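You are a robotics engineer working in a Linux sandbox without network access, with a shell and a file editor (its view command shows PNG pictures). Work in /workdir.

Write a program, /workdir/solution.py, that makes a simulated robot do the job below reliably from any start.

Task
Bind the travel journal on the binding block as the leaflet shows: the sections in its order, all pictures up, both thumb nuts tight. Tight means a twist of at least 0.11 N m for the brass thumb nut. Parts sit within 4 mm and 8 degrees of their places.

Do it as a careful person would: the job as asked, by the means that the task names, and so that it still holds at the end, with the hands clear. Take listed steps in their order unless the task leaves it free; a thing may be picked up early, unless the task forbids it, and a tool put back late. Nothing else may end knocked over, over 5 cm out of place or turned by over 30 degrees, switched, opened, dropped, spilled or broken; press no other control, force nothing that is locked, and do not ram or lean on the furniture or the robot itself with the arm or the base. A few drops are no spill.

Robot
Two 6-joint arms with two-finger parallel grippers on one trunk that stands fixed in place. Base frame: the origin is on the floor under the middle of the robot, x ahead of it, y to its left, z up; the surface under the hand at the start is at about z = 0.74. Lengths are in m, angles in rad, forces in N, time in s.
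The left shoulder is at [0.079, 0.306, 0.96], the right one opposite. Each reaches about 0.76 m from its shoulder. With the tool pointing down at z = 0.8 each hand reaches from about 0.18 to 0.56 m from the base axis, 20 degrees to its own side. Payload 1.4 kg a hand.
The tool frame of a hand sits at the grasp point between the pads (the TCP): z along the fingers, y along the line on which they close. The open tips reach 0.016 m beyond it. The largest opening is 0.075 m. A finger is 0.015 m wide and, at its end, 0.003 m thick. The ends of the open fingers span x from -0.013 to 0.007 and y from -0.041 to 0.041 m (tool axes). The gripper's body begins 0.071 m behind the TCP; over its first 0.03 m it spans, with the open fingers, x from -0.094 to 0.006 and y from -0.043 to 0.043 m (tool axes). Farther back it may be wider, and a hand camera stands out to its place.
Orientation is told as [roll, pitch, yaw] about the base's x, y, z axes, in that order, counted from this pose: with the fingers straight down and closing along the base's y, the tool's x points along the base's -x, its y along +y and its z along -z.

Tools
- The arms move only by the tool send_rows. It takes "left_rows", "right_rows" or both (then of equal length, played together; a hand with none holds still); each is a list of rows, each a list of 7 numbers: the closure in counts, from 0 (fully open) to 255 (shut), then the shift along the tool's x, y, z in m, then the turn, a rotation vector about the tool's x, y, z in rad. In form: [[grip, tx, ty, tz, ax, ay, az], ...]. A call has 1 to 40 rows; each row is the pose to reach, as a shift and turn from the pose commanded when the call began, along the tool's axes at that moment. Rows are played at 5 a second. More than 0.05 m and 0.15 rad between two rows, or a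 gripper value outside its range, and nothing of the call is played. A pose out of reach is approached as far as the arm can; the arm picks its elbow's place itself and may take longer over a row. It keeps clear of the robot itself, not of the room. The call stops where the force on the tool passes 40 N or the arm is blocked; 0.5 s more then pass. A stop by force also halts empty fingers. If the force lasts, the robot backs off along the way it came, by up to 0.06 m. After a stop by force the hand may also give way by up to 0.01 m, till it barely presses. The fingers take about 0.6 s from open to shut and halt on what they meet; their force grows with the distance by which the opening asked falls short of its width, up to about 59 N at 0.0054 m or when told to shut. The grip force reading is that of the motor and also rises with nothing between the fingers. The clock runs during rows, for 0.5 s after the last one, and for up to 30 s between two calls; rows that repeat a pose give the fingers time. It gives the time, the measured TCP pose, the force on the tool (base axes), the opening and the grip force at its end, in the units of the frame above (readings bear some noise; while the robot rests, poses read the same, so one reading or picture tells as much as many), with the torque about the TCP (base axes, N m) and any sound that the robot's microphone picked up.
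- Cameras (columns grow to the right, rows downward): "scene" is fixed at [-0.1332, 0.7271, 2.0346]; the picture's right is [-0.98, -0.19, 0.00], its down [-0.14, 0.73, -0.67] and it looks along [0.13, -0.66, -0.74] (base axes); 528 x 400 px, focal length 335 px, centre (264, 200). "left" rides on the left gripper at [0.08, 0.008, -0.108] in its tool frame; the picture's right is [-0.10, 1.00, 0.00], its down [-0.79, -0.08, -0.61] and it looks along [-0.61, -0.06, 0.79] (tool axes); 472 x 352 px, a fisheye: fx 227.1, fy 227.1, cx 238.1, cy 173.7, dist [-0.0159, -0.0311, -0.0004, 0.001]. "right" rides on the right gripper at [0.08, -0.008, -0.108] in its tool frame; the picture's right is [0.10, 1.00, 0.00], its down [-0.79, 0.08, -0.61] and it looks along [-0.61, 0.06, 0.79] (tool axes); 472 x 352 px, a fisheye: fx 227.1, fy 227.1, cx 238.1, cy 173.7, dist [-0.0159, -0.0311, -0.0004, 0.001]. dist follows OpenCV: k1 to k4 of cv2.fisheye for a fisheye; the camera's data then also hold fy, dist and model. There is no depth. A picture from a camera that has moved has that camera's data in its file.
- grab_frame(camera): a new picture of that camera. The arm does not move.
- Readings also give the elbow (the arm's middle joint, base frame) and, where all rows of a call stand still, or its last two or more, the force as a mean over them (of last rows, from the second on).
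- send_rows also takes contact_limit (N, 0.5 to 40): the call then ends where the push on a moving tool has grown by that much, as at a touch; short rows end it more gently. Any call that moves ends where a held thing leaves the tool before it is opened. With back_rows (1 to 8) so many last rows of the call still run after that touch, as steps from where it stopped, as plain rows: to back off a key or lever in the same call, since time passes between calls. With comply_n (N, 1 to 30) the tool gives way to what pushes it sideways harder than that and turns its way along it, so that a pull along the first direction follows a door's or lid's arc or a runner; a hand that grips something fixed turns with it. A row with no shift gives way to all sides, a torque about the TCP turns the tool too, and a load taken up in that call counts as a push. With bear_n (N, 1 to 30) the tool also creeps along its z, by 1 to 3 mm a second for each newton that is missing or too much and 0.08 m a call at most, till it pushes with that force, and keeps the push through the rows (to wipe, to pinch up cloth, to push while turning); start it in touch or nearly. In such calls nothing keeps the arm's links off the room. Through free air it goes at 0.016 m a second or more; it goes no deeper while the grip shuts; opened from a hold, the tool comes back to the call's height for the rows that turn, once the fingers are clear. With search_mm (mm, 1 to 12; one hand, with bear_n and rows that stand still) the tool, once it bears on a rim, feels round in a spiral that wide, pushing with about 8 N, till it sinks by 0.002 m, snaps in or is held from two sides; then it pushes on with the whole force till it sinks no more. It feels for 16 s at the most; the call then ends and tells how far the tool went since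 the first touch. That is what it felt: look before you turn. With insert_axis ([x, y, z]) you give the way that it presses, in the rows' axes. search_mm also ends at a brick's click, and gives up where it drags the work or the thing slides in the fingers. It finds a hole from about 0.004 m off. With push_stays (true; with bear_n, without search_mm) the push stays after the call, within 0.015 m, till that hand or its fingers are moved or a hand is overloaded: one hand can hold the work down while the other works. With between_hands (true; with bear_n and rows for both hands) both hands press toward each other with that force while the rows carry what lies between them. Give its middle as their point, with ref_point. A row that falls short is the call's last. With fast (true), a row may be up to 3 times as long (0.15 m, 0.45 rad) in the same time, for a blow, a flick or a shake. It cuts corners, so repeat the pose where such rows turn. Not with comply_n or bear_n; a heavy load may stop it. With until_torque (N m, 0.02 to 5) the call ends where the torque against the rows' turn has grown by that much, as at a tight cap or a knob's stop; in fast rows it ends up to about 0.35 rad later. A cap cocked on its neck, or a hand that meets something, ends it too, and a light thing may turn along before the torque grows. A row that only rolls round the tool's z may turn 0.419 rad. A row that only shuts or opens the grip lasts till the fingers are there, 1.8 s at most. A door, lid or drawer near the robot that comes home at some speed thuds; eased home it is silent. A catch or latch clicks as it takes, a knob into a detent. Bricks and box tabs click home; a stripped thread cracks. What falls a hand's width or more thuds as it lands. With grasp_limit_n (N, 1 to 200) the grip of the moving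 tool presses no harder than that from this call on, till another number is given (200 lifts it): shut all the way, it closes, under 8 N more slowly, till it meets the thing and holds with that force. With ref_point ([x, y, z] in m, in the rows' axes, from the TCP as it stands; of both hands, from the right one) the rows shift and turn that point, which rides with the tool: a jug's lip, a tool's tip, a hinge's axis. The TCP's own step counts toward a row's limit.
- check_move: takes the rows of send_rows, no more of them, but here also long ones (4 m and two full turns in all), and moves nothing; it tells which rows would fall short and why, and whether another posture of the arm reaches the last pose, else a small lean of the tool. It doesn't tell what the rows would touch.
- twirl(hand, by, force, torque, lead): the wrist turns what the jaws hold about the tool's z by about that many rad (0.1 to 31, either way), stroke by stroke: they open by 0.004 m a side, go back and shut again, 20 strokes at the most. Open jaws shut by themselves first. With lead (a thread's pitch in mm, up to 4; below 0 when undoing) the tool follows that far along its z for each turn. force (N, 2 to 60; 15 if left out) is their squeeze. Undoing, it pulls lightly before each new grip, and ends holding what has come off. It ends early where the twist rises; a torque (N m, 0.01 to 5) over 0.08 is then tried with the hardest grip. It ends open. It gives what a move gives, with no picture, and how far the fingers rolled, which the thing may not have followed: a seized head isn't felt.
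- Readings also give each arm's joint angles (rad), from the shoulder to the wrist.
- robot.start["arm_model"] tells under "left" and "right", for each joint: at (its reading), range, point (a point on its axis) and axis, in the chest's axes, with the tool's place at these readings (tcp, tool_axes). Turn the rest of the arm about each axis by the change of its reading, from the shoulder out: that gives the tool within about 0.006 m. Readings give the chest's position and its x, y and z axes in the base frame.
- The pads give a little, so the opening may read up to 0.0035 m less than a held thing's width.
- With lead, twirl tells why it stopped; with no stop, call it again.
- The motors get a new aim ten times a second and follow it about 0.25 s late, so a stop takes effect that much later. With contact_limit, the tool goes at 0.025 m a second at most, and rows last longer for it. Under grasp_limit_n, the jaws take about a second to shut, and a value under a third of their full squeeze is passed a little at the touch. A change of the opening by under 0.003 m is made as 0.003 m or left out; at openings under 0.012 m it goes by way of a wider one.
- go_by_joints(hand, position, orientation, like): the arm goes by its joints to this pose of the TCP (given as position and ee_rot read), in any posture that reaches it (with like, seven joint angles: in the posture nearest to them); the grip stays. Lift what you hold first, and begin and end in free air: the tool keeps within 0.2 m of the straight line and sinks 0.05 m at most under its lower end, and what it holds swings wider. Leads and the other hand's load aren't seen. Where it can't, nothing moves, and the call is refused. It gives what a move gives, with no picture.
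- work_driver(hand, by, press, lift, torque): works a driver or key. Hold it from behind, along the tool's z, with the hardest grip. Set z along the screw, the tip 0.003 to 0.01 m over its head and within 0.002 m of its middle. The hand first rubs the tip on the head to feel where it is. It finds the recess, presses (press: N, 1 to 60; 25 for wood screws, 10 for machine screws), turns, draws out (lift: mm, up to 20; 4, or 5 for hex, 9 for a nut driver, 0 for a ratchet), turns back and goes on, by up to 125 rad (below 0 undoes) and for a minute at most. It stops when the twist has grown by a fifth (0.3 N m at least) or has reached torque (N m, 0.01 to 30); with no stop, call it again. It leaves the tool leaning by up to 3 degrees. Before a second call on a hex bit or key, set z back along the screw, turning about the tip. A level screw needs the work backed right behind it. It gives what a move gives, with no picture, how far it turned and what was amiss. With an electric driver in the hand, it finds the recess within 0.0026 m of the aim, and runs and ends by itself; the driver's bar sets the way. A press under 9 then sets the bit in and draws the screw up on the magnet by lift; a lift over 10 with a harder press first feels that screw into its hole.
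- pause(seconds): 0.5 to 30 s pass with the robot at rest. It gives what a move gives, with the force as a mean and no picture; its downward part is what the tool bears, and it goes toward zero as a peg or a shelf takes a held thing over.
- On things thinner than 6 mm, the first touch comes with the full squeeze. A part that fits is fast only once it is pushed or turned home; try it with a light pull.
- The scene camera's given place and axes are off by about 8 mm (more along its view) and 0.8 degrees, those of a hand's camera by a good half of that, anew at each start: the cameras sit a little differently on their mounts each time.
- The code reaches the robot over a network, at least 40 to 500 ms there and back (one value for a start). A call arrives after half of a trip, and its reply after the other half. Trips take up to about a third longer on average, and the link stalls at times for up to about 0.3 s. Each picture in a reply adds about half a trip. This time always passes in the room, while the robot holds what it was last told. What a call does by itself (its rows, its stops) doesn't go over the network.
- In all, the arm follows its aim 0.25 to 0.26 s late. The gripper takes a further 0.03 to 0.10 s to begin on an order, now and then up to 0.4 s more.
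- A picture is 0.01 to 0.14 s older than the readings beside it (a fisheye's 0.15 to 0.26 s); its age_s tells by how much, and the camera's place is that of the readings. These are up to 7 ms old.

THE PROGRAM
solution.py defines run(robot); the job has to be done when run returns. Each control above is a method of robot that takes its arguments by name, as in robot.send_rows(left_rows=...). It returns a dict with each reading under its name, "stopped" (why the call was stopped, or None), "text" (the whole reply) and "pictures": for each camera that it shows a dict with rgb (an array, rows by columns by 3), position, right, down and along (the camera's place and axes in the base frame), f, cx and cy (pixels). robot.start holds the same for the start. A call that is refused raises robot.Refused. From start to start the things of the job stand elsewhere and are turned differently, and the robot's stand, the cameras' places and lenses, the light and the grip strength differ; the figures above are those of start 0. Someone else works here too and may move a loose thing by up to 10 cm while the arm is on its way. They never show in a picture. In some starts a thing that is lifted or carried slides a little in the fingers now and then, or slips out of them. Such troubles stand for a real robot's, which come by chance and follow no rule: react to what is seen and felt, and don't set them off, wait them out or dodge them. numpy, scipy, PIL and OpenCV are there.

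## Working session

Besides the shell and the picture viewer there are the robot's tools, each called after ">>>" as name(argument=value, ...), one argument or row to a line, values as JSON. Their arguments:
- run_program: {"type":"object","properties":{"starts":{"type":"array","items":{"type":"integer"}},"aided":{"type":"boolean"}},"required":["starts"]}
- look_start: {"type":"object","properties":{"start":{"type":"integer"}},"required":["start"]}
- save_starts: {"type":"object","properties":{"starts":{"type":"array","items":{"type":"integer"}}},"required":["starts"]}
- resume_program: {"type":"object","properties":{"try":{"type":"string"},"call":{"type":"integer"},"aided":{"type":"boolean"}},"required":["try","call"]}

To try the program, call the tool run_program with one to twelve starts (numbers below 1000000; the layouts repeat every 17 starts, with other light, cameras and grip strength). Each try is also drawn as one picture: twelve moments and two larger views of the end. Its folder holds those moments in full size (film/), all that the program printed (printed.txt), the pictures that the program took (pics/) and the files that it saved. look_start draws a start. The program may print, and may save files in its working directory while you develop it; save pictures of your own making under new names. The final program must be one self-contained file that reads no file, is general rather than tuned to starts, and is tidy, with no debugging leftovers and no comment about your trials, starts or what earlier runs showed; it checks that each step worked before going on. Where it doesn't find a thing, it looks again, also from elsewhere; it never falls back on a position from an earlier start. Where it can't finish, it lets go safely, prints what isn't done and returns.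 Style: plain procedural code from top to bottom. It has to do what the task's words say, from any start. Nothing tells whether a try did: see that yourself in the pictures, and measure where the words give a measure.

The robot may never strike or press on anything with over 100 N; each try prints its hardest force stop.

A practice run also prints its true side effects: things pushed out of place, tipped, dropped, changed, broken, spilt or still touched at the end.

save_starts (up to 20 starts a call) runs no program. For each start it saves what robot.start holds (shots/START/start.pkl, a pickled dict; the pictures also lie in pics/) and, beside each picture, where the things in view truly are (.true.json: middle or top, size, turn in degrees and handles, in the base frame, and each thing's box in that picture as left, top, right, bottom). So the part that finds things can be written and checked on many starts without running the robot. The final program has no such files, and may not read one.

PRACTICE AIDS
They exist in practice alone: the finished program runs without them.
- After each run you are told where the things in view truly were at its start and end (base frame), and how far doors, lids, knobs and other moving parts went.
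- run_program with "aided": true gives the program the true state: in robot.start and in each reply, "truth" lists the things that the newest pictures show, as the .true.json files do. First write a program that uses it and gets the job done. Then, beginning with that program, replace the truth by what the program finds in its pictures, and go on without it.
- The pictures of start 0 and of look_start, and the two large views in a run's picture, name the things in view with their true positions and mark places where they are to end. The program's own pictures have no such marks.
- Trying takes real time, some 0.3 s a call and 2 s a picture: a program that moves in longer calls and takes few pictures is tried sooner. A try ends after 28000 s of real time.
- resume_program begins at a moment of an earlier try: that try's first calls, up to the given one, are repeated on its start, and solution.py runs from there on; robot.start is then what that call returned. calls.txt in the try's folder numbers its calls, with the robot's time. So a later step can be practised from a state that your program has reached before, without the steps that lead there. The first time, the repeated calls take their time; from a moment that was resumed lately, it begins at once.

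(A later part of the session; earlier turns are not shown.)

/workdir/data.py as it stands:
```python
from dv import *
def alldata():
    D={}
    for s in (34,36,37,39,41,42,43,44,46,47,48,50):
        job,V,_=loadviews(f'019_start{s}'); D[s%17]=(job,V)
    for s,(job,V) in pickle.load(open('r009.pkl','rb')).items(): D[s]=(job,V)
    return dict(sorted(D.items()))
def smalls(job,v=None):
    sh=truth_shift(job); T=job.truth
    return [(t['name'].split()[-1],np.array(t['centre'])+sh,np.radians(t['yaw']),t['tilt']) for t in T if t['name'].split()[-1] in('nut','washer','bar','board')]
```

```bash
cd /workdir && cat src/60_handling.py src/90_run.py
```

```text
# ---------------------------------------------------------------- taking and putting down

# How far a held thing may have shifted and turned along the tool's axes.
LOOSENESS = {"plate": (0.003, 0.0005, 0.002, 0.02, 0.05, 0.01), "bar": (0.002, 0.0005, 0.002, 0.005, 0.005, 0.02),
             "washer": (0.002, 0.0005, 0.002, 0.008, 0.005, 0.008), "nut": (0.002, 0.0005, 0.002, 0.008, 0.005, 0.008)}
PLATE_SLIDES = list(product((0,), (0, 0.003), (0, -0.07, 0.07, -0.14, 0.14)))
SMALL_SLIDES = [(x, 0, 0) for x in (0, -0.002, 0.002, -0.004, 0.004, -0.006, 0.006)]


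def grips(arm, width):
    return width - 0.0045 < arm.opening < width + 0.003


def hold_at(arm, T):
    """The tool pose that puts the held thing at T."""
    return T @ inverse(arm.held.T)


def lift(job, arm, height, speed=0.05):
    move(job, arm, within_reach(arm, shifted(tool_of(arm), UP * height)), speed=speed, rest=1)


def see_held(job, view):
    """Measures how the held thing sits in the fingers, where it may have slid or tipped. Returns how far it has.

    A small part looks the same when it is nearer and higher, so its height is kept as it was felt.
    """
    arm, held, tool = view.arm, view.arm.held, tool_at(view.arm, view.q)
    if not grips(arm, held.grasp.width):
        raise RuntimeError("the %s has left the fingers" % held.name)
    small, fits = held.name not in PAINTS, []
    for x, z, pitch in SMALL_SLIDES if small else PLATE_SLIDES:
        guess = tool @ pose(PAD_POINT + (x, 0, z), turn((0, pitch, 0))) @ pose(-PAD_POINT) @ held.T
        lever = np.kron(np.eye(2), tool[:3, :3])
        lever[:3, 3:] = np.cross(tool[:3, :3].T, guess[:3, 3] - apply(tool, PAD_POINT)).T
        covariance = lever @ np.diag(LOOSENESS[kind_of(held.name)]) ** 2 @ lever.T
        if small:
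            covariance -= np.outer(covariance[2], covariance[2]) / (covariance[2, 2] + 1e-9)
            fits.append(fit_outline(view, slid_to(view, guess, (tool @ held.T)[2, 3]), outline_of(held.name), covariance, (3, 2, 2)))
        else:
            fits.append(fit_flat(view, guess, outline_of(held.name), covariance, (6, 4, 3, 2)))
        if fits[0].support > 0.8:
            break
    fit = max(fits, key=lambda fit: worth(fit) * ((1.9 if small else 1.3) if fit is fits[0] else 1))
    held.seen = fit.support > (0.65 if small else 0.45) and fit.seen > 0.3
    if not held.seen:
        return 0.0
    before, held.T = held.T, inverse(tool) @ fit.T
    return np.linalg.norm(apply(held.T, corners_of(held.name)) - apply(before, corners_of(held.name)), axis=1).max()


def feel_floor(job, name, plan, view, T):
    """Touches what a low part lies on with the open fingers, as its height is hard to see. Returns its pose by that."""
    arm, goal, tips = plan.arm, T @ plan.grasp.T, hand_points(plan.grasp.gap)
    floor = T[2, 3] - table_height(T, kind_of(name)) + TABLE_Z
    over = apply(goal, tips)[:, 2].min() - floor
    if not -0.001 < over < 0.004:
        return T
    move(job, arm, shifted(goal, UP * 0.008), within_reach(arm, shifted(goal, UP * (-over - 0.006))), speed=0.03)
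    return slid_to(view, T, T[2, 3] + apply(tool_of(arm), tips)[:, 2].min() + 0.001 - floor)


def pick(job, name, plan):
    """Takes a thing; False if it was not as expected."""
    arm, g, thing = plan.arm, plan.grasp, job.things[name]
    arm.gap = g.gap
    above = thing.T @ g.T
    misses = sum(np.linalg.norm(failed[:3, 3] - above[:3, 3]) < 0.012 for failed in job.failed_grasps)
    job.failed_grasps.append(above)
    above = shifted(above, UP * (apply(thing.T, corners_of(name))[:, 2].max() + 0.01 - apply(above, hand_points(g.gap))[:, 2].min()))
    travel(job, arm, within_reach(arm, above))
    view = look(job, arm)
    T = see(job, view, name)
    if T is None and misses > 1:  # it has just been seen there from elsewhere, once more
        T = thing.T
    if T is None or (name == "back" and holes_first(view, T) is not T):
        job.things[name].sure = False
        return False
    if name in NUTS + WASHERS:
        T = feel_floor(job, name, plan, view, T)
    goal = shifted(T @ g.T, -0.0015 * UP * (name in WASHERS and not is_lying(T)))  # a washer is so flat that the fingertips must brush the floor
    move(job, arm, shifted(goal, UP * 0.008), goal, speed=0.03)
    settle(job, arm, goal, within=(0.001, 0.0012, 0.015, 0.02), tries=3)
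    before = tool_of(arm)
    blocked = before[2, 3] - goal[2, 3] > 0.003
    job.handled.add(name)
    if not blocked:
        set_grip(job, arm, 0, GRIP_FORCE[kind_of(name)] * (1 + 7 * abs(g.point[0])), 7)
    if blocked or not grips(arm, g.width):
        job.things[name].sure = False
        set_grip(job, arm, g.gap, rows=4)
        lift(job, arm, 0.03)
        return False
    arm.held = Record(name=name, T=inverse(before) @ T, points=corners_of(name), grasp=g, origin=T)
    arm.held.T[1, 3] -= apply(arm.held.T, g.point)[1]
    del job.things[name], job.failed_grasps[-1]
    lift(job, arm, 0.02, speed=0.04)
    see_held(job, look(job, arm))
    return True


def let_go(job, arm, rise=0.03):
    held = arm.held
    job.things[held.name], arm.held = thing_at(tool_of(arm) @ held.T, sure=False), None
    set_grip(job, arm, held.grasp.gap, rows=4)
    lift(job, arm, rise)


def put_down(job, arm, goal):
    """Puts the held thing down at a stop on its way."""
    name, origin = arm.held.name, arm.held.origin
    travel(job, arm, within_reach(arm, hold_at(arm, shifted(goal.T, UP * 0.015))))
    see_held(job, look(job, arm))
    T = hold_at(arm, goal.T)
    lowest = apply(goal.T, corners_of(name))[:, 2].min() if name in PAINTS else apply(T, load_points(arm))[:, 2].min()
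    T = shifted(T, UP * (goal.floor + 0.0005 - lowest))
    move(job, arm, shifted(T, UP * 0.008), T, speed=0.03)
    let_go(job, arm)
    thing = job.things[name]
    if name in PAINTS:
        job.things[name] = thing_at(levelled(thing.T, goal.floor + thickness(name)), level=abs(goal.floor - REST_Z) < 1e-6)
    else:
        stance = thing.T if is_lying(thing.T) else upright(thing.T)
        height = goal.floor - TABLE_Z + table_height(stance, kind_of(name))
        job.things[name] = thing_at(shifted(stance, UP * (height - stance[2, 3])), goal.floor == BLOCK_Z, not is_lying(origin))


def slide(job, name, contact, direction, length):
    """Slides a thing with the shut fingertips, after the plates that lie in its way."""
    length, ahead = free_way(job, name, contact, direction, length)
    if ahead:
        find(job, ahead)
        gap = (job.things[ahead].T[:3, 3] - job.things[name].T[:3, 3]) @ direction - 2 * PLATE_HALF[1]
        if gap - length < FINGER_ROOM:
            slide(job, ahead, contact, direction, length - gap + FINGER_ROOM + 0.004)
            gap = (job.things[ahead].T[:3, 3] - job.things[name].T[:3, 3]) @ direction - 2 * PLATE_HALF[1]
            length = min(length, gap - 0.8 * FINGER_ROOM)
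    hook = plan_hook(job, name, contact, direction, length) if length > 0.003 else None
    if hook is None:
        return
    arm, thing = hook.arm, job.things[name]
    arm.gap = 0.0
    top = apply(thing.T, corners_of(name))[:, 2].max()
    rise = top + 0.008 - apply(hook.first, hand_points(0))[:, 2].min()
    travel(job, arm, within_reach(arm, shifted(hook.first, UP * rise)))
    move(job, arm, hook.first, speed=0.03)
    settle(job, arm, hook.first, within=(0.003, 0.001, 0.05, 0.05), tries=2)
    job.things[name] = thing_at(pushed(thing.T, contact, direction, length), sure=False)
    move(job, arm, hook.last, speed=0.03)
    move(job, arm, within_reach(arm, shifted(hook.last, UP * rise - 0.004 * direction)), rest=1)
    find(job, name)


def fetch(job, name, goals, rise):
    """Takes a thing in a grasp that suits one of the goals. It may be slid nearer or change hands on the way."""
    def best_plan(T):
        grasps = grasps_for(name, T)
        direct = None if is_lying(T) and not goals[0].floor else plan_move(job, name, T, grasps, goals, rise)
        if cost_of(direct) <= 2 or (direct and stops >= 2):
            return direct
        relay = plan_move(job, name, T, grasps, stops_for(job, name, spare_places(job, name, T), goals, rise), 0.015)
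        return min(direct, relay, key=cost_of)

    stops = 0
    for _ in range(12):
        find(job, name)
        T = job.things[name].T
        plan = best_plan(T)
        way = plan_slide(job, name, lambda T: cost_of(best_plan(T)), cost_of(plan)) if plan is None or plan.grasp.cost > 1.3 else None
        if way:
            slide(job, name, way.contact, way.direction, way.length)
            if distance(job.things[name].T, T) > 0.005:
                continue
        if plan is None:
            raise RuntimeError("there is no way to take the %s" % name)
        if pick(job, name, plan):
            if any(plan.goal is goal for goal in goals):
                return plan
            put_down(job, plan.arm, plan.goal)
            stops += 1
    raise RuntimeError("the %s could not be taken" % name)


def free_hands(job):
    """After a mishap: notes what was lost, puts down what is still held and lifts the hands."""
    for arm in job.arms.values():
        take_readings(job, job.robot.pause(seconds=1.0))
        held = arm.held
        if held and not grips(arm, held.grasp.width):
            job.things[held.name] = thing_at(levelled(tool_of(arm) @ held.T, REST_Z), sure=False)
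            arm.held = None
        elif held:
            lift(job, arm, max(TRAVEL_Z - apply(tool_of(arm), load_points(arm))[:, 2].min(), 0.001), speed=0.03)
            g = Record(**{**vars(held.grasp), "T": inverse(held.T)})
            plan = plan_move(job, held.name, None, [g], spare_places(job, held.name, tool_of(arm) @ held.T), 0.015, [arm])
            floor = apply(held.origin, corners_of(held.name))[:, 2].min()
            put_down(job, arm, plan.goal if plan else goal_at(held.origin, floor=floor))
        elif arm.opening < arm.gap - 0.002 or (arm.gap == 0 and arm.opening > 0.002):
            set_grip(job, arm, min(arm.opening + 0.012, FULL_OPENING), rows=4)


def persist(job, step, *arguments):
    """Tries a step till it has worked; after a few mishaps the last one is passed on."""
    mishap = None
    for _ in range(6):
        try:
            if mishap:
                free_hands(job)
            if "block" in job.things and not job.things["block"].sure:
                find_block(job)
            return step(job, *arguments)
        except (RuntimeError, job.robot.Refused) as error:
            mishap = error
    raise RuntimeError(mishap)


# ---------------------------------------------------------------- the job

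def binding_steps(job):
    """The leaflet's steps: what each brings about, its routine and the routine's arguments."""
    return ([("the post bar in its pocket", set_bar)]
            + [("the %s %s laid on" % (name, "section" if name in SECTION_PAINTS else "cover"), lay_plate, name)
               for name in ["back"] + job.order + ["front"]]
            + [("the %s on" % name, put_washer, name, hole) for name, hole in zip(WASHERS, HOLES)]
            + [("the %s on" % name, put_nut, name, hole) for name, hole in zip(NUTS, HOLES)]
            + [("the stack evened up", square_stack)]
            + [("the %s tight" % name, tighten, name) for name in 2 * NUTS]
            + [("the stack evened up again", square_stack)])


def clear_away(job):
    free_hands(job)
    for arm in job.arms.values():
        park(job, arm)


def run(robot):
    job = new_job(robot)
    steps = [("the whole binding",)]
    try:
        persist(job, survey)
        steps = binding_steps(job)
        while steps:
            persist(job, *steps[0][1:])
            steps.pop(0)
        print("The journal is bound.")
    except RuntimeError as error:
        print("Stopped, as %s. Not done: %s." % (error, "; ".join(step[0] for step in steps)))
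    try:
        persist(job, clear_away)
    except RuntimeError as error:
        print("The hands are not clear, as %s." % error)
```

```bash
cd /workdir && cat src/70_steps.py src/80_screwing.py
```

```text
# ---------------------------------------------------------------- the bar, the plates and the rings

# Where to try next after a miss: along the line of sight and across it.
RETRIES = 1e-3 * np.array([(0, 0), (0, 0), (2, 0), (-2, 0), (0, 1.5), (0, -1.5), (4, 0), (-4, 0), (1, 0), (-1, 0)])
# The same for the bar: along its length, and turned.
BAR_RETRIES = 1e-3 * np.array([(0, 0), (1.4, 0), (-1.4, 0), (0, 25), (0, -25), (2.7, 0), (-2.7, 0), (0, 0)])
# Where to urge the bar on the pocket's rim, across its base and along it; friction takes most of the way.
RUBS = 1e-3 * np.array([(0, 0), (7, 0), (-7, 0), (7, 4), (-7, 4), (7, -4), (-7, -4)])
# Once it has sunk it is urged both ways along its length, as one end may still lie on the rim.
SETTLING_RUBS = 1e-3 * np.array([(0, 5), (0, -5), (0, 1)])
POSTS_SPREAD = np.array([0.001, 0.001, 0.0003, 0.005, 0.005, 0.02])


def retry_offset(view, point, retry):
    toward = unit((view.T[:3, 3] - point) * (1, 1, 0))
    return retry[0] * toward + retry[1] * np.cross(UP, toward)


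def too_high(arm, T, point):
    """How far a point of the held thing is above where it would be with the thing at T."""
    return apply(tool_of(arm) @ arm.held.T, point)[2] - apply(T, point)[2]


def feel_height(job, arm, T, doubt):
    """Stands the held part at T for a moment, to learn how low it sits in the fingers; by up to doubt the touch may be off."""
    travel(job, arm, within_reach(arm, hold_at(arm, shifted(T, UP * 0.012))), rest=0)
    move(job, arm, within_reach(arm, hold_at(arm, shifted(T, UP * -0.0055))), speed=0.02)
    view, lower = look(job, arm), too_high(arm, T, (0, 0, 0))
    part = tool_of(arm) @ arm.held.T
    arm.held.T = inverse(tool_of(arm)) @ slid_to(view, part, part[2, 3] - lower + np.clip(lower / 2, -doubt, doubt))
    see_held(job, view)


def enter(job, arm, T, point, depth):
    """Lowers the held thing through the pose where a point of it should enter, and on by depth.

    The shoulder alone brings it there, so that no other joint's friction can spoil the aim.
    """
    at, height = apply(arm.held.T, point), apply(T, point)[2]
    q = arm.q + arm.play
    inside = sunk(arm, q, at, height - 0.0015)
    path = [q + share * (inside - q) for share in eased(abs(inside - q)[1], 0.005)]
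    path += straight_path(arm, tool_at(arm, inside), shifted(tool_at(arm, inside), UP * (0.0015 - depth)), 0.02)
    follow(job, arm, path)


def line_up(job, arm, T, point, within):
    """Holds the held thing a little above a pose, so that a point of it is on target when the shoulder sinks."""
    goal, at = hold_at(arm, T), apply(arm.held.T, point)
    above = tool_at(arm, sunk(arm, joints_at(arm, goal), at, apply(T, point)[2] + 0.0045))
    move(job, arm, shifted(above, UP * 0.003), above, speed=0.05)
    settle(job, arm, goal, at, within, tries=6, ahead=True)


def block_in(job, view):
    """The block's pose as the carrying hand sees it, or None; once the posts stand on it, they show it too."""
    seen = see_block(job, view)
    B = job.things["block"].T if seen is None else seen
    if view.arm.held.name != "bar":
        lowest, tips = stack_height(job) + 0.007, (0, 0, POST_TOP)
        fit = fit_outline(past_load(view), B @ POCKET, lambda eye: post_edges(eye, lowest), POSTS_SPREAD, (3, 2, 2))
        if fit.support > 0.5:
            return between(shifted(B, apply(fit.T, tips) - apply(B @ POCKET, tips)), job.things["block"].T, 0.35)
    return seen


def look_at_block(job, arm):
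    """A picture by the carrying hand, and the block's pose in it; if it is hidden, the hand steps aside for a look."""
    start, view = tool_of(arm), look(job, arm)
    see_held(job, view)
    B, ahead = block_in(job, view), unit(start[:3, 0] * (1, 1, 0))
    for way in (ahead, np.cross(UP, ahead), np.cross(ahead, UP)):
        aside = within_reach(arm, shifted(start, 0.05 * way + 0.01 * UP))
        if B is None and room_at(arm, aside[None])[1][0] > -0.03:
            travel(job, arm, aside)
            B = block_in(job, look(job, arm))
            travel(job, arm, start)
    if B is None:
        job.things["block"].sure = False
        raise RuntimeError("the block is not where it was")
    return view, B


def checking_views(job, arm, point, away):
    """Pictures of what a hand has just let go, as many as are asked for: first from where it is, then from two sides."""
    yield look(job, arm)
    for swing in (0.75, -0.75):
        yield look_at(job, point, away, swing)


def bar_is_seated(job, arm):
    """Whether two views show the bar's base in the pocket and its posts upright."""
    verdicts = []
    for view in checking_views(job, arm, apply(job.things["block"].T @ POCKET, (0, 0, 0.03)), 0.07):
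        B = see(job, past_things(job, view, ["bar"]), "block", seen=0.2)
        seat = (job.things["block"].T if B is None else B) @ POCKET
        fit = fit_small(placed(view), seat, "bar", (0.002, 0.002, 0.001, 0.05, 0.05, 0.04))
        if B is not None and fit.support > 0.6:
            foot, top = apply(fit.T, np.outer((0.004, 0.05), UP)) - apply(seat, np.outer((0.004, 0.05), UP))
            ray = unit(seat[:3, 3] - view.T[:3, 3])
            verdicts.append(np.linalg.norm(np.cross(foot, ray)) < 0.0018 and abs(top @ unit(np.cross(ray, UP))) < 0.0025)
        if len(verdicts) == 2:
            break
    return bool(verdicts) and all(verdicts)


def stand_bar_on_block(job, goals):
    """Stands the bar on the block beside its pocket, where it rights itself and can be taken anew at a known height."""
    B, along = job.things["block"].T, np.array([-0.025, 0, 0.025, 0.05])
    spots = places_at("bar", job.things["bar"].T, apply(B, np.outer(along, (1, 0, 0))), 3 * np.abs(along))
    plan = fetch(job, "bar", stops_for(job, "bar", spots, goals, 0.03), 0.03)
    travel(job, plan.arm, within_reach(plan.arm, hold_at(plan.arm, shifted(plan.goal.T, UP * 0.015))))
    plan.goal.T = look_at_block(job, plan.arm)[1] @ inverse(B) @ plan.goal.T
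    put_down(job, plan.arm, plan.goal)


def rub_in(job, arm, T):
    """Sets the held bar down at T, on the pocket's rim, and slides it about by the wrist. Returns whether it sank."""
    at, start = arm.held.T[:3, 3], arm.q + arm.play
    pressed = sunk(arm, start, at, T[2, 3] - 0.0065)
    _, axes, points = chain(arm.hand, pressed)
    levers = np.cross(axes, T[:3, 3] - points)[:, :2].T * (0, 0, 0, 1, 1, 0)

    def rub_along(start, rubs):
        path = []
        for end in pressed + rubs @ (np.linalg.pinv(levers) @ T[:2, :2]).T:
            path += [start + share * (end - start) for share in eased(np.abs(end - start).max(), 0.006)]
            start = end
        follow(job, arm, path)
        return start

    for rub in RUBS:
        start = rub_along(start, rub[None])
        if too_high(arm, T, (0, 0, 0)) < -0.0025:
            rub_along(start, SETTLING_RUBS)
            return True
    return False


def set_bar(job):
    seats = [POCKET, POCKET @ flat_pose(0, 0, 0, np.pi)]
    for _ in range(5):
        find(job, "bar")
        goals = [goal_at(job.things["block"].T @ seat, slant_cost=4) for seat in seats]
        if abs(job.things["bar"].T[2, 3] - BLOCK_Z) < 0.002 and lean_of(job.things["bar"].T) < 0.1:
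            break
        stand_bar_on_block(job, goals)
    plan = fetch(job, "bar", goals, 0.03)
    arm, rim = plan.arm, seats[plan.goal is goals[1]] @ pose(-POCKET[2, 3] * UP)
    feel_height(job, arm, job.things["block"].T @ pose((0.022, 0, 0)) @ rim, 0)
    for along, twist in BAR_RETRIES:
        travel(job, arm, hold_at(arm, shifted(job.things["block"].T @ rim, UP * 0.014)))
        view, B = look_at_block(job, arm)
        T = slid_to(view, B @ rim, BLOCK_Z) @ flat_pose(0, along, 0, twist)
        line_up(job, arm, T, (0, 0, 0), (0.0007, 0.001, 0.035, 0.008))
        if rub_in(job, arm, T):
            break
    else:
        raise RuntimeError("the bar does not go into its pocket")
    let_go(job, arm)
    if not bar_is_seated(job, arm):
        raise RuntimeError("the bar is not in its pocket")
    note_on_block(job, "bar", POCKET)


def beside(arm, T, B):
    """The tool pose moved off the block's side, toward the robot, so that the camera sees past the load."""
    across = B[:3, 1] * -np.sign(B[:3, 1] @ turn((0, 0, bearing(arm, T[:3, 3])[0]))[:, 0])
    options = np.array([shifted(T, way * across) for way in (0.09, 0.075, 0.06, -0.075)])
    return within_reach(arm, options[np.minimum(room_at(arm, options)[1], 0).argmax()])


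def plate_is_down(job, arm, name, seat):
    T = job.things["block"].T @ seat
    for view in checking_views(job, arm, T[:3, 3], 0.06):
        fit = fit_outline(view, T, outline_of(name), (0.003, 0.003, 0.002, 0.02, 0.02, 0.05), (8, 5, 3, 2, 2))
        if fit.support > 0.45 and np.abs(apply(fit.T, HOLES) - apply(T, HOLES)).max() < 0.0065 and lean_of(fit.T) < 0.1:
            return True
    return False


def lay_plate(job, name):
    seat = pose((0, 0, stack_height(job) + thickness(name)))
    entry = POCKET[2, 3] + POST_TOP + thickness(name)
    plan = fetch(job, name, [goal_at(shifted(job.things["block"].T @ seat, UP * 0.013), slant_cost=1)], entry - seat[2, 3] - 0.008)
    arm, holes = plan.arm, HOLES.mean(0)
    for retry in RETRIES:
        B = job.things["block"].T
        travel(job, arm, beside(arm, hold_at(arm, B @ pose((0, 0, entry + 0.008))), B))
        view, B = look_at_block(job, arm)
        B = shifted(B, retry_offset(view, apply(B, holes), retry))
        travel(job, arm, within_reach(arm, hold_at(arm, B @ pose((0, 0, entry + 0.011)))), rest=0)
        for _ in range(3):
            line_up(job, arm, B @ pose((0, 0, entry)), holes, (0.0007, 0.001, 0.035, 0.015))
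            if see_held(job, look(job, arm)) < 0.0012:
                break
        tips = apply(hold_at(arm, np.eye(4)), hand_points(arm.opening))[:, 2].min()
        release = seat[2, 3] - thickness(name) - min(tips, -thickness(name) - 0.003) + 0.0015
        depth = np.clip(entry - release, 0.007, 0.01)
        enter(job, arm, B @ pose((0, 0, entry)), holes, depth)
        see_held(job, look(job, arm))
        if too_high(arm, B @ pose((0, 0, entry)), holes) < -0.55 * depth:
            break
        lift(job, arm, 0.01)
    else:
        raise RuntimeError("the %s does not go over the posts" % name)
    if release < entry - 0.012:
        move(job, arm, hold_at(arm, B @ pose((0, 0, release))), speed=0.04)
        if too_high(arm, B @ pose((0, 0, release)), holes) > 0.007:
            raise RuntimeError("the %s sticks on the posts" % name)
    let_go(job, arm)
    if not plate_is_down(job, arm, name, seat):
        raise RuntimeError("the %s does not lie on the stack" % name)
    note_on_block(job, name, seat)


def feel_nut(job, arm, R):
    """Feels how low the held nut sits in the fingers, on a free spot of the front cover."""
    boxes, height = obstacles(job), stack_height(job) + NUT_HEIGHT / 2
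    spots = [pose(apply(job.things["block"].T, (u, 0, height)), R) for u in np.arange(-0.045, 0.03, 0.015)]
    T = min(spots, key=lambda T: 9 * (not hand_fits(boxes, hold_at(arm, T), arm.opening + 0.004))
            + min(strain(arm, hold_at(arm, T)[None], 0.01)[0], 5))
    feel_height(job, arm, T, 0.001)


def thread_ring(job, name, hole, half, lowest):
    """Puts a washer or a nut over a post and lets it go there; half is half its height, and lowest where it comes to rest."""
    tip = hole + (0, 0, POCKET[2, 3] + POST_TOP)
    spot = apply(job.things["block"].T, tip)
    plan = fetch(job, name, [goal_at(flat_pose(*spot, yaw), slant_cost=9) for yaw in np.arange(24) * np.pi / 12], half + 0.016)
    arm, R = plan.arm, plan.goal.T[:3, :3]
    if name in NUTS:
        feel_nut(job, arm, R)
    away = unit((spot - (hold_at(arm, plan.goal.T) @ arm.mount)[:3, 3]) * (1, 1, 0))
    for misses, retry in enumerate(RETRIES):
        travel(job, arm, within_reach(arm, hold_at(arm, pose(spot + 0.008 * away + UP * (half + 0.02), R))))
        view, B = look_at_block(job, arm)
        if name in WASHERS and misses and not arm.held.seen:
            raise RuntimeError("the %s has tipped in the fingers" % name)
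        spot = apply(B, tip) + retry_offset(view, apply(B, tip), retry)
        entry, enough = pose(spot + UP * half, R), 0.006 if name in WASHERS else 0.003
        line_up(job, arm, entry, (0, 0, 0), (0.0005, 0.001, 0.05, 0.1))
        enter(job, arm, entry, (0, 0, 0), 0.007)
        if 0.002 < -too_high(arm, entry, (0, 0, 0)) < enough:
            move(job, arm, shifted(tool_of(arm), UP * -enough), speed=0.02)
        if -too_high(arm, entry, (0, 0, 0)) > enough:
            break
    else:
        raise RuntimeError("the %s does not go over its post" % name)
    let_go(job, arm, 0.015)
    seat = pose(hole + (0, 0, lowest))
    T = shifted(job.things["block"].T @ seat, (spot - apply(job.things["block"].T, tip)) * (0.5, 0.5, 0))
    merits = []
    for view in checking_views(job, arm, T[:3, 3], 0.04):
        fit = fit_small(view, T, kind_of(name))
        merits.append(fit.merit * (np.linalg.norm(fit.T[:3, 3] - T[:3, 3]) < 0.0045))
        if np.mean(merits) > 0.48:
            return note_on_block(job, name, seat)
    raise RuntimeError("the %s is not on its post" % name)


def put_washer(job, name, hole):
    thread_ring(job, name, hole, WASHER_HEIGHT / 2, stack_height(job) + WASHER_HEIGHT / 2)


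def put_nut(job, name, hole):
    thread_ring(job, name, hole, NUT_HEIGHT / 2, POCKET[2, 3] + POST_TOP)


def square_stack(job):
    """Evens up the stack's sides between the fingers.

    They go down near the posts, where the plates cannot fan out and get under them, and then along the stack.
    """
    find_block(job)
    B, width = job.things["block"].T, 2 * PLATE_HALF[1]
    grasps = [grasp((-0.035, 0, 0.012), yaw, tilt, roll, width, abs(tilt) + 20 * abs(roll), -0.001, spare=0.019)
              for yaw in (0, np.pi) for tilt in np.radians((-24, -12, 0, 12, 24, 33)) for roll in (0, -0.03, 0.03)]
    goals = [goal_at(B @ pose((way, 0, 0)), 12 * (0.09 - way)) for way in np.arange(0, 0.091, 0.015)]
    plan = plan_move(job, "front", B, grasps, goals, 0.045)
    if plan is None:
        return
    arm = plan.arm
    arm.gap = FULL_OPENING
    travel(job, arm, within_reach(arm, shifted(B @ plan.grasp.T, UP * 0.046)))
    seen = see_block(job, look(job, arm))
    first, last = ((B if seen is None else seen) @ inverse(B) @ T @ plan.grasp.T for T in (B, plan.goal.T))
    settle(job, arm, shifted(first, UP * 0.046), within=(0.0015, 0.003, 0.03, 0.03), tries=2)
    move(job, arm, first, speed=0.03)
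    move(job, arm, last, speed=0.04)
    if settle(job, arm, last, within=(0.0007, 0.002, 0.015, 0.015), tries=3) < 5:
        set_grip(job, arm, 0, 10, 8)
        set_grip(job, arm, FULL_OPENING, rows=4)
    lift(job, arm, 0.048)


# ---------------------------------------------------------------- screwing the nuts down

THREAD_PITCH, NUT_GAP = 0.001, 0.026
LIGHT_GRIP, FIRM_GRIP = 15, 55
SEATED_TWIST, TIGHT_TWIST = 0.105, 0.27


def round_nut(middle, yaw, tilt):
    """The tool pose with the fingertips on both sides of a nut."""
    return grasp(middle, yaw, tilt, 0, 2 * NUT_RADIUS, lowest=middle[2] - 0.0038).T


def plan_strokes(job, name):
    """The arm, tilt and range of yaws for the longest stroke round a nut."""
    middle, options = job.things[name].T[:3, 3], []
    boxes = obstacles(job, [name] + WASHERS)
    for arm in job.arms.values():
        yaws = bearing(arm, middle)[0] + np.arange(-2.4, 2.41, 0.06)
        for tilt in np.radians((0, 7, 14, 21, 28, 35)):
            poses = np.array([round_nut(middle - 0.004 * UP, yaw, tilt) for yaw in yaws])
            joints, room = room_at(arm, poses, NUT_GAP)
            able = (room > 0.03) & (joints[:, 2] > JOINT_LOW[2] + 0.3) & (room_at(arm, shifted(poses, 0.028 * UP), NUT_GAP)[1] > -0.04)
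            able &= [fits and hand_fits(boxes, T, NUT_GAP, 0.001) for fits, T in zip(able, poses)]
            ends = np.flatnonzero(np.diff(np.r_[0, able, 0])).reshape(-1, 2)
            options += [Record(arm=arm, tilt=tilt, low=yaws[a], high=yaws[b - 1]) for a, b in ends]
    plan = max(options, key=lambda option: option.high - option.low - 2 * option.tilt, default=None)
    if plan is None or plan.high - plan.low < 0.7:
        raise RuntimeError("no hand can turn the %s" % name)
    return plan


def swing(job, plan, middle, start, end, rest=1):
    """Turns the hand round the nut. Returns the twist against a clockwise turn that is felt at the end.

    The wrist lags behind the arm's other joints, so the hand goes slowly where the wrist has much to do.
    """
    arm, yaws = plan.arm, np.linspace(start, end, 25)
    joints = joints_at(arm, np.array([round_nut(middle, yaw, plan.tilt) for yaw in yaws]))
    lagging = np.c_[joints[1:, :3], joints[:-1, 3:]]
    strays = np.linalg.norm((forward(arm.hand, joints[1:]) - forward(arm.hand, lagging))[:, :3, 3], axis=1)
    rows = np.r_[0, np.cumsum(np.maximum(strays / 0.007, abs(yaws[1] - yaws[0]) / 0.14))]
    path = [joints_at(arm, round_nut(middle, yaw, plan.tilt)) for yaw in np.interp(eased(rows[-1], 1) * rows[-1], rows, yaws)]
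    follow(job, arm, path, rest)
    return arm.twist


def grip_nut(job, plan, name, middle, yaw, force):
    """Centres the open fingers on the nut by sight and shuts them. Returns the nut's middle."""
    arm = plan.arm
    fit = fit_outline(look(job, arm), pose(middle), nut_outline, (0.003, 0.003, 0.0003, 0.003, 0.003, 1), (6, 4, 2.5, 2))
    if fit.support > 0.5:
        middle = np.r_[fit.T[:2, 3], middle[2]]
    settle(job, arm, round_nut(middle, yaw, plan.tilt), PAD_POINT, (0.001, 0.001, 0.03, 0.1), 2)
    set_grip(job, arm, 0, force, 6)
    if not grips(arm, 2 * NUT_RADIUS):
        raise RuntimeError("the fingers missed the %s" % name)
    return middle


def tighten(job, name):
    """Runs a nut down with a light grip, which slips once it is seated, and tightens it with a firm one."""
    find_block(job)
    plan, thing = plan_strokes(job, name), job.things[name]
    arm, middle = plan.arm, thing.T[:3, 3].copy()
    seated_z = BLOCK_Z + stack_height(job) + WASHER_HEIGHT + NUT_HEIGHT / 2 - 0.0007
    arm.gap = NUT_GAP
    travel(job, arm, shifted(round_nut(middle, plan.high, plan.tilt), UP * 0.02))
    fit = fit_small(look(job, arm), thing.T, "nut", STANDING * (1, 1, 0.2, 1, 1, 1))
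    if fit.support < 0.5:
        raise RuntimeError("the %s is not to be seen on its post" % name)
    middle[:2] = fit.T[:2, 3]
    move(job, arm, *(shifted(round_nut(middle, plan.high, plan.tilt), UP * z) for z in (0.014, 0)), speed=0.03)
    seated, turned, twist = False, 0.0, 0.0
    while twist < TIGHT_TWIST:
        if turned > 11 * 2 * np.pi:
            raise RuntimeError("the %s does not get tight" % name)
        seated = seated or middle[2] <= seated_z + 0.0001
        middle = grip_nut(job, plan, name, middle, plan.high, FIRM_GRIP if seated else LIGHT_GRIP)
        yaw = plan.high
        if seated:
            while twist < TIGHT_TWIST and yaw > plan.low + 0.07:
                step = min(0.07 if twist > SEATED_TWIST or yaw == plan.high else 0.14, yaw - plan.low)
                twist, yaw = swing(job, plan, middle, yaw, yaw - step, rest=2), yaw - step
        else:
            seated, yaw = swing(job, plan, middle, yaw, plan.low) > SEATED_TWIST, plan.low
        set_grip(job, arm, NUT_GAP, rows=3)
        turned += plan.high - yaw
        middle[2] = max(middle[2] - THREAD_PITCH * (plan.high - yaw) / (2 * np.pi), seated_z)
        note_on_block(job, name, pose(np.r_[thing.on_block[:2, 3], middle[2] - BLOCK_Z]))
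        if twist < TIGHT_TWIST:
            swing(job, plan, middle, yaw, plan.high)
    note_on_block(job, name, pose(np.r_[thing.on_block[:2, 3], seated_z - BLOCK_Z]))
    lift(job, arm, 0.025)
```

```bash
cd /workdir && cat t63.py dry.py dry2.py build.py
```

```text
from dv import *
job,V,log=loadviews('035_start51',False)
for v in V:
    if 441<=v.n<=503:
        t0=time.time(); F=spot_small(past_things(job,v,FLAT_THINGS),'washer')
        print(v.n,[(mm(slid_to(v,f.T,table_height(f.T,'washer'))).round(0).tolist(),'L'*bool(is_lying(f.T)),round(float(f.merit),2)) for f in F[:3]],'%.1fs'%(time.time()-t0))
# offline dry run of the planner: motions are replaced by teleports
import dv
from data import *
import time
import functools; alldata=functools.cache(alldata); deg=np.degrees
def desc(p):
    g=p.grasp; R=g.T[:3,:3]
    return f"{p.arm.hand[0].upper()}{p.cost:.1f}"+(f"[u{g.point[0]*1e3:.0f},t{deg(g.tilt):.0f},r{deg(np.arcsin(R[2,1])):.0f}]" if p.cost>2.2 or len(sys.argv)==2 else '')
def f_pick(job,name,plan):
    out.append(('>' if plan.goal.floor else '')+desc(plan)); plan.arm.held=Record(name=name); del job.things[name]; return True
def f_put(job,arm,goal):
    n=arm.held.name; arm.held=None; T=goal.T
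    if n in PAINTS: job.things[n]=thing_at(levelled(T,REST_Z+thickness(n)))
    else:
        st=T if is_lying(T) else levelled(T@pose(R=turn((0,np.pi*(T[2,2]<0),0))),0)
        job.things[n]=thing_at(pose(np.r_[T[:2,3],goal.floor-TABLE_Z+table_height(st,kind_of(n))],st[:3,:3])); out.append(f'({T[0,3]:.2f},{T[1,3]:.2f}{"L" if is_lying(T) else ""})')
_hook=dv.plan_hook
def f_hook(job,name,contact,direction,length):
    c,d,l=contact,direction,length
    h=_hook(job,name,c,d,l); out.append(f'hook:{name[:5]}{l*1e3:.0f}'+(f'/{deg(np.arccos(-h.first[2,2])):.0f}' if h else '/NONE')); return h
no=lambda *a,**k:None
dv.pick=f_pick; dv.put_down=f_put; dv.plan_hook=f_hook; dv.find=no; dv.travel=no; dv.move=no; dv.settle=no; dv.look_at_block=lambda job,arm:(None,job.things['block'].T); dv.hold_at=lambda arm,T:T; dv.within_reach=lambda arm,T:T
import glob,os
def from_data(s):
    j0,V=alldata()[s]
    job=Record(arms=j0.arms,things={n:thing_at(j0.things[n].T) for n in FLAT_THINGS},bare=np.zeros(TABLE_POINTS.shape[:2]),failed_grasps=[])
    job.rests={n:levelled(job.things[n].T,REST_Z) for n in PAINTS}
    for v in V:
        if v.tag.startswith('survey'): note_bare_table(job,v)
    nn=list(NUTS); ww=list(WASHERS)
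    for k,c,yaw,tilt in smalls(j0):
        if k=='bar': job.things['bar']=thing_at(flat_pose(*c[:2],c[2]-.0295,yaw)) if not tilt else thing_at(agreed_places([(v,f) for v in V if v.tag.startswith('survey') for f in spot_small(v,'bar')],'bar')[0].T)
        if k=='nut' and nn: job.things[nn.pop(0)]=thing_at(pose(c) if not tilt else flat_pose(*c[:2],.7473,yaw)@LYING_RING)
        if k=='washer' and ww: job.things[ww.pop(0)]=thing_at(pose(np.r_[c[:2],.7585]))
    return job
for s in [int(a) for a in sys.argv[1:]] or range(17):
    t0=time.time(); cks=sorted(f for f in glob.glob('runs/0[3-9]*_start*/ck_0.pkl') if int(f.split('start')[1].split('/')[0])%17==s)
    job=pickle.load(open(cks[-1],'rb'))[1] if cks else from_data(s)
    for a in job.arms.values(): a.held=None; a.berth=0.022
    B=job.things['block'].T; line=[]
    for name in ['bar','back']+['purple','yellow','teal','red','green','pink','blue','orange','front']+WASHERS+NUTS:
        out=[]
        if name not in job.things: line.append(name+'?'); continue
        if name=='bar':
            seat=POCKET; goals=[goal_at(B@POCKET@flat_pose(0,0,0,a),slant_cost=4) for a in (0,np.pi)]; rise=.03
            try: stand_bar_on_block(job,goals)
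            except RuntimeError as e: out.append('FAIL1')
        elif name in PAINTS: seat=pose((0,0,stack_height(job)+thickness(name))); goals=[goal_at(shifted(B@seat,UP*.013),slant_cost=1)]; rise=.05-seat[2,3]
        else:
            h=HOLES[int(name[0]=='s')]; seat=pose(h+(0,0,.0415 if 'wash' in name else .056)); goals=[goal_at(flat_pose(*apply(B,h+(0,0,.056)),a),slant_cost=9) for a in np.arange(24)*np.pi/12]; rise=.016
        try: dv.fetch(job,name,goals,rise).arm.held=None
        except RuntimeError as e: out=out[:5]+['FAIL']
        note_on_block(job,name,seat); line+=[name.split()[-1][:2]+':'+' '.join(out)]*(len(out)>1 or len(out[0])>4 or out[0]=='FAIL')
    for n in [n for n in NUTS if n in job.things]:
        try: p=plan_strokes(job,n); line.append(f'{p.arm.hand[0]}t{deg(p.tilt):.0f}:{p.high-p.low:.1f}')
        except RuntimeError: line.append('NOSTROKE')
    print(s,' | '.join(line),f'{time.time()-t0:.0f}s',flush=True)
# planner test with dropped bars / nuts / washers
import dv
from dv import *
import time,copy
deg=np.degrees; out=[]
def f_pick(job,name,plan):
    out.append(f"{plan.arm.hand[0].upper()}{plan.cost:.1f}"); plan.arm.held=Record(name=name); del job.things[name]; return True
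def f_put(job,arm,goal):
    n=arm.held.name; arm.held=None; T=goal.T
    st=T if is_lying(T) else upright(T)
    job.things[n]=thing_at(pose(np.r_[T[:2,3],goal.floor-TABLE_Z+table_height(st,kind_of(n))],st[:3,:3])); out.append(('B' if goal.floor==BLOCK_Z else f'({T[0,3]:.2f},{T[1,3]:.2f})')+("L" if is_lying(T) else ""))
_hook=dv.plan_hook
def f_hook(job,name,contact,direction,length):
    h=_hook(job,name,contact,direction,length); out.append(f'hook{length*1e3:.0f}'+('' if h else '/NONE')); return h
no=lambda *a,**k:None
dv.pick=f_pick; dv.put_down=f_put; dv.plan_hook=f_hook; dv.find=no; dv.travel=no; dv.move=no; dv.settle=no; dv.look_at_block=lambda job,arm:(None,job.things['block'].T); dv.hold_at=lambda arm,T:T; dv.within_reach=lambda arm,T:T
def drop(job,name,xy,R):
    boxes=obstacles(job,[name]); pts=outline_points(name)
    for z in np.arange(0.88,0.73,-0.0005):
        T=pose(np.r_[xy,z],R); P=apply(T,pts)
        if P[:,2].min()<TABLE_Z+.0003 or clearance(boxes,P).min()<0.0003: return T,P[:,2].min()-TABLE_Z
kind=sys.argv[1]; N=int(sys.argv[2]); fails=tot=0
for s in [int(a) for a in sys.argv[3:]] or range(17):
    cks=sorted(f for f in glob.glob('runs/0[3-9]*_start*/ck_0.pkl') if int(f.split('start')[1].split('/')[0])%17==s)
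    if not cks: print(s,'none'); continue
    job0=pickle.load(open(cks[-1],'rb'))[1]; rng=np.random.default_rng(s)
    for a in job0.arms.values(): a.held=None; a.berth=0.022
    B=job0.things['block'].T
    name={'bar':'bar','nut':NUTS[0],'washer':WASHERS[0]}[kind]
    if kind!='bar':
        note_on_block(job0,'bar',POCKET)
        for n in ['back']+list(SECTION_PAINTS)+['front']: note_on_block(job0,n,pose((0,0,stack_height(job0)+thickness(n))))
    for k in range(N):
        job=copy.deepcopy(job0); out.clear(); t0=time.time()
        w=rng.choice([0,0,1,1,rng.uniform()]); xy=(1-w)*job.things[name].T[:2,3]+w*(B[:2,3] if kind=='bar' else apply(B,HOLES[0])[:2])+rng.normal(size=2)*0.025
        lean=np.radians(rng.choice([97,97,97,110,128,75]) if kind=='bar' else rng.choice([0,90]) if kind=='nut' else 0)*rng.choice([1,-1]); R=turn((0,0,rng.uniform(0,7)))@turn((0,lean,0))
        T,h=drop(job,name,xy,R); job.things[name]=thing_at(T); ok=True
        try:
            if kind=='bar':
                goals=[goal_at(B@POCKET@flat_pose(0,0,0,a),slant_cost=4) for a in (0,np.pi)]
                for _ in range(5):
                    if abs(job.things["bar"].T[2, 3] - BLOCK_Z) < 0.002 and lean_of(job.things["bar"].T) < 0.1: break
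                    dv.stand_bar_on_block(job,goals)
                dv.fetch(job,name,goals,0.03)
            else:
                goals=[goal_at(flat_pose(*apply(B,HOLES[0]+(0,0,.056)),a),slant_cost=9) for a in np.arange(24)*np.pi/12]; dv.fetch(job,name,goals,.016)
        except RuntimeError as e: ok=False
        fails+=not ok; tot+=1
        print(s,k,f'w{w:.1f} ({xy[0]:.2f},{xy[1]:.2f}) l{deg(lean):.0f} h{h*1e3:.0f}:',' '.join(out[:14]),'' if ok else 'FAIL',f'{time.time()-t0:.0f}s',flush=True)
        if not ok: job.things[name]=thing_at(T); pickle.dump(job,open(f'v/fail_{kind}_{s}_{k}.pkl','wb'))
print('fails',fails,'of',tot)
# build.py [final] | [resume RUN STEP] [stop STEP]
import glob,sys
s=''.join(open(f).read() for f in sorted(glob.glob('/workdir/src/*.py'))); a=sys.argv[1:]
if 'final' not in a:
    h=open('/workdir/harness.py').read()
    if 'resume' in a:
        i=a.index('resume'); h=h.replace('RESUME = None',f'RESUME = ({a[i+1]!r}, {int(a[i+2])})')
        import pickle; print('call',pickle.load(open(f'/workdir/runs/{a[i+1]}/ck_{a[i+2]}.pkl','rb'))[0])
    if 'stop' in a: h=h.replace('STOP_AFTER = None',f'STOP_AFTER = {int(a[a.index("stop")+1])}')
    if 'drop' in a: h=h.replace('DROP = {}','DROP = '+a[a.index('drop')+1])
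    s+='\n'+h
open('/workdir/solution.py','w').write(s); compile(s,'solution.py','exec'); print(len(s.splitlines()),'lines')
```

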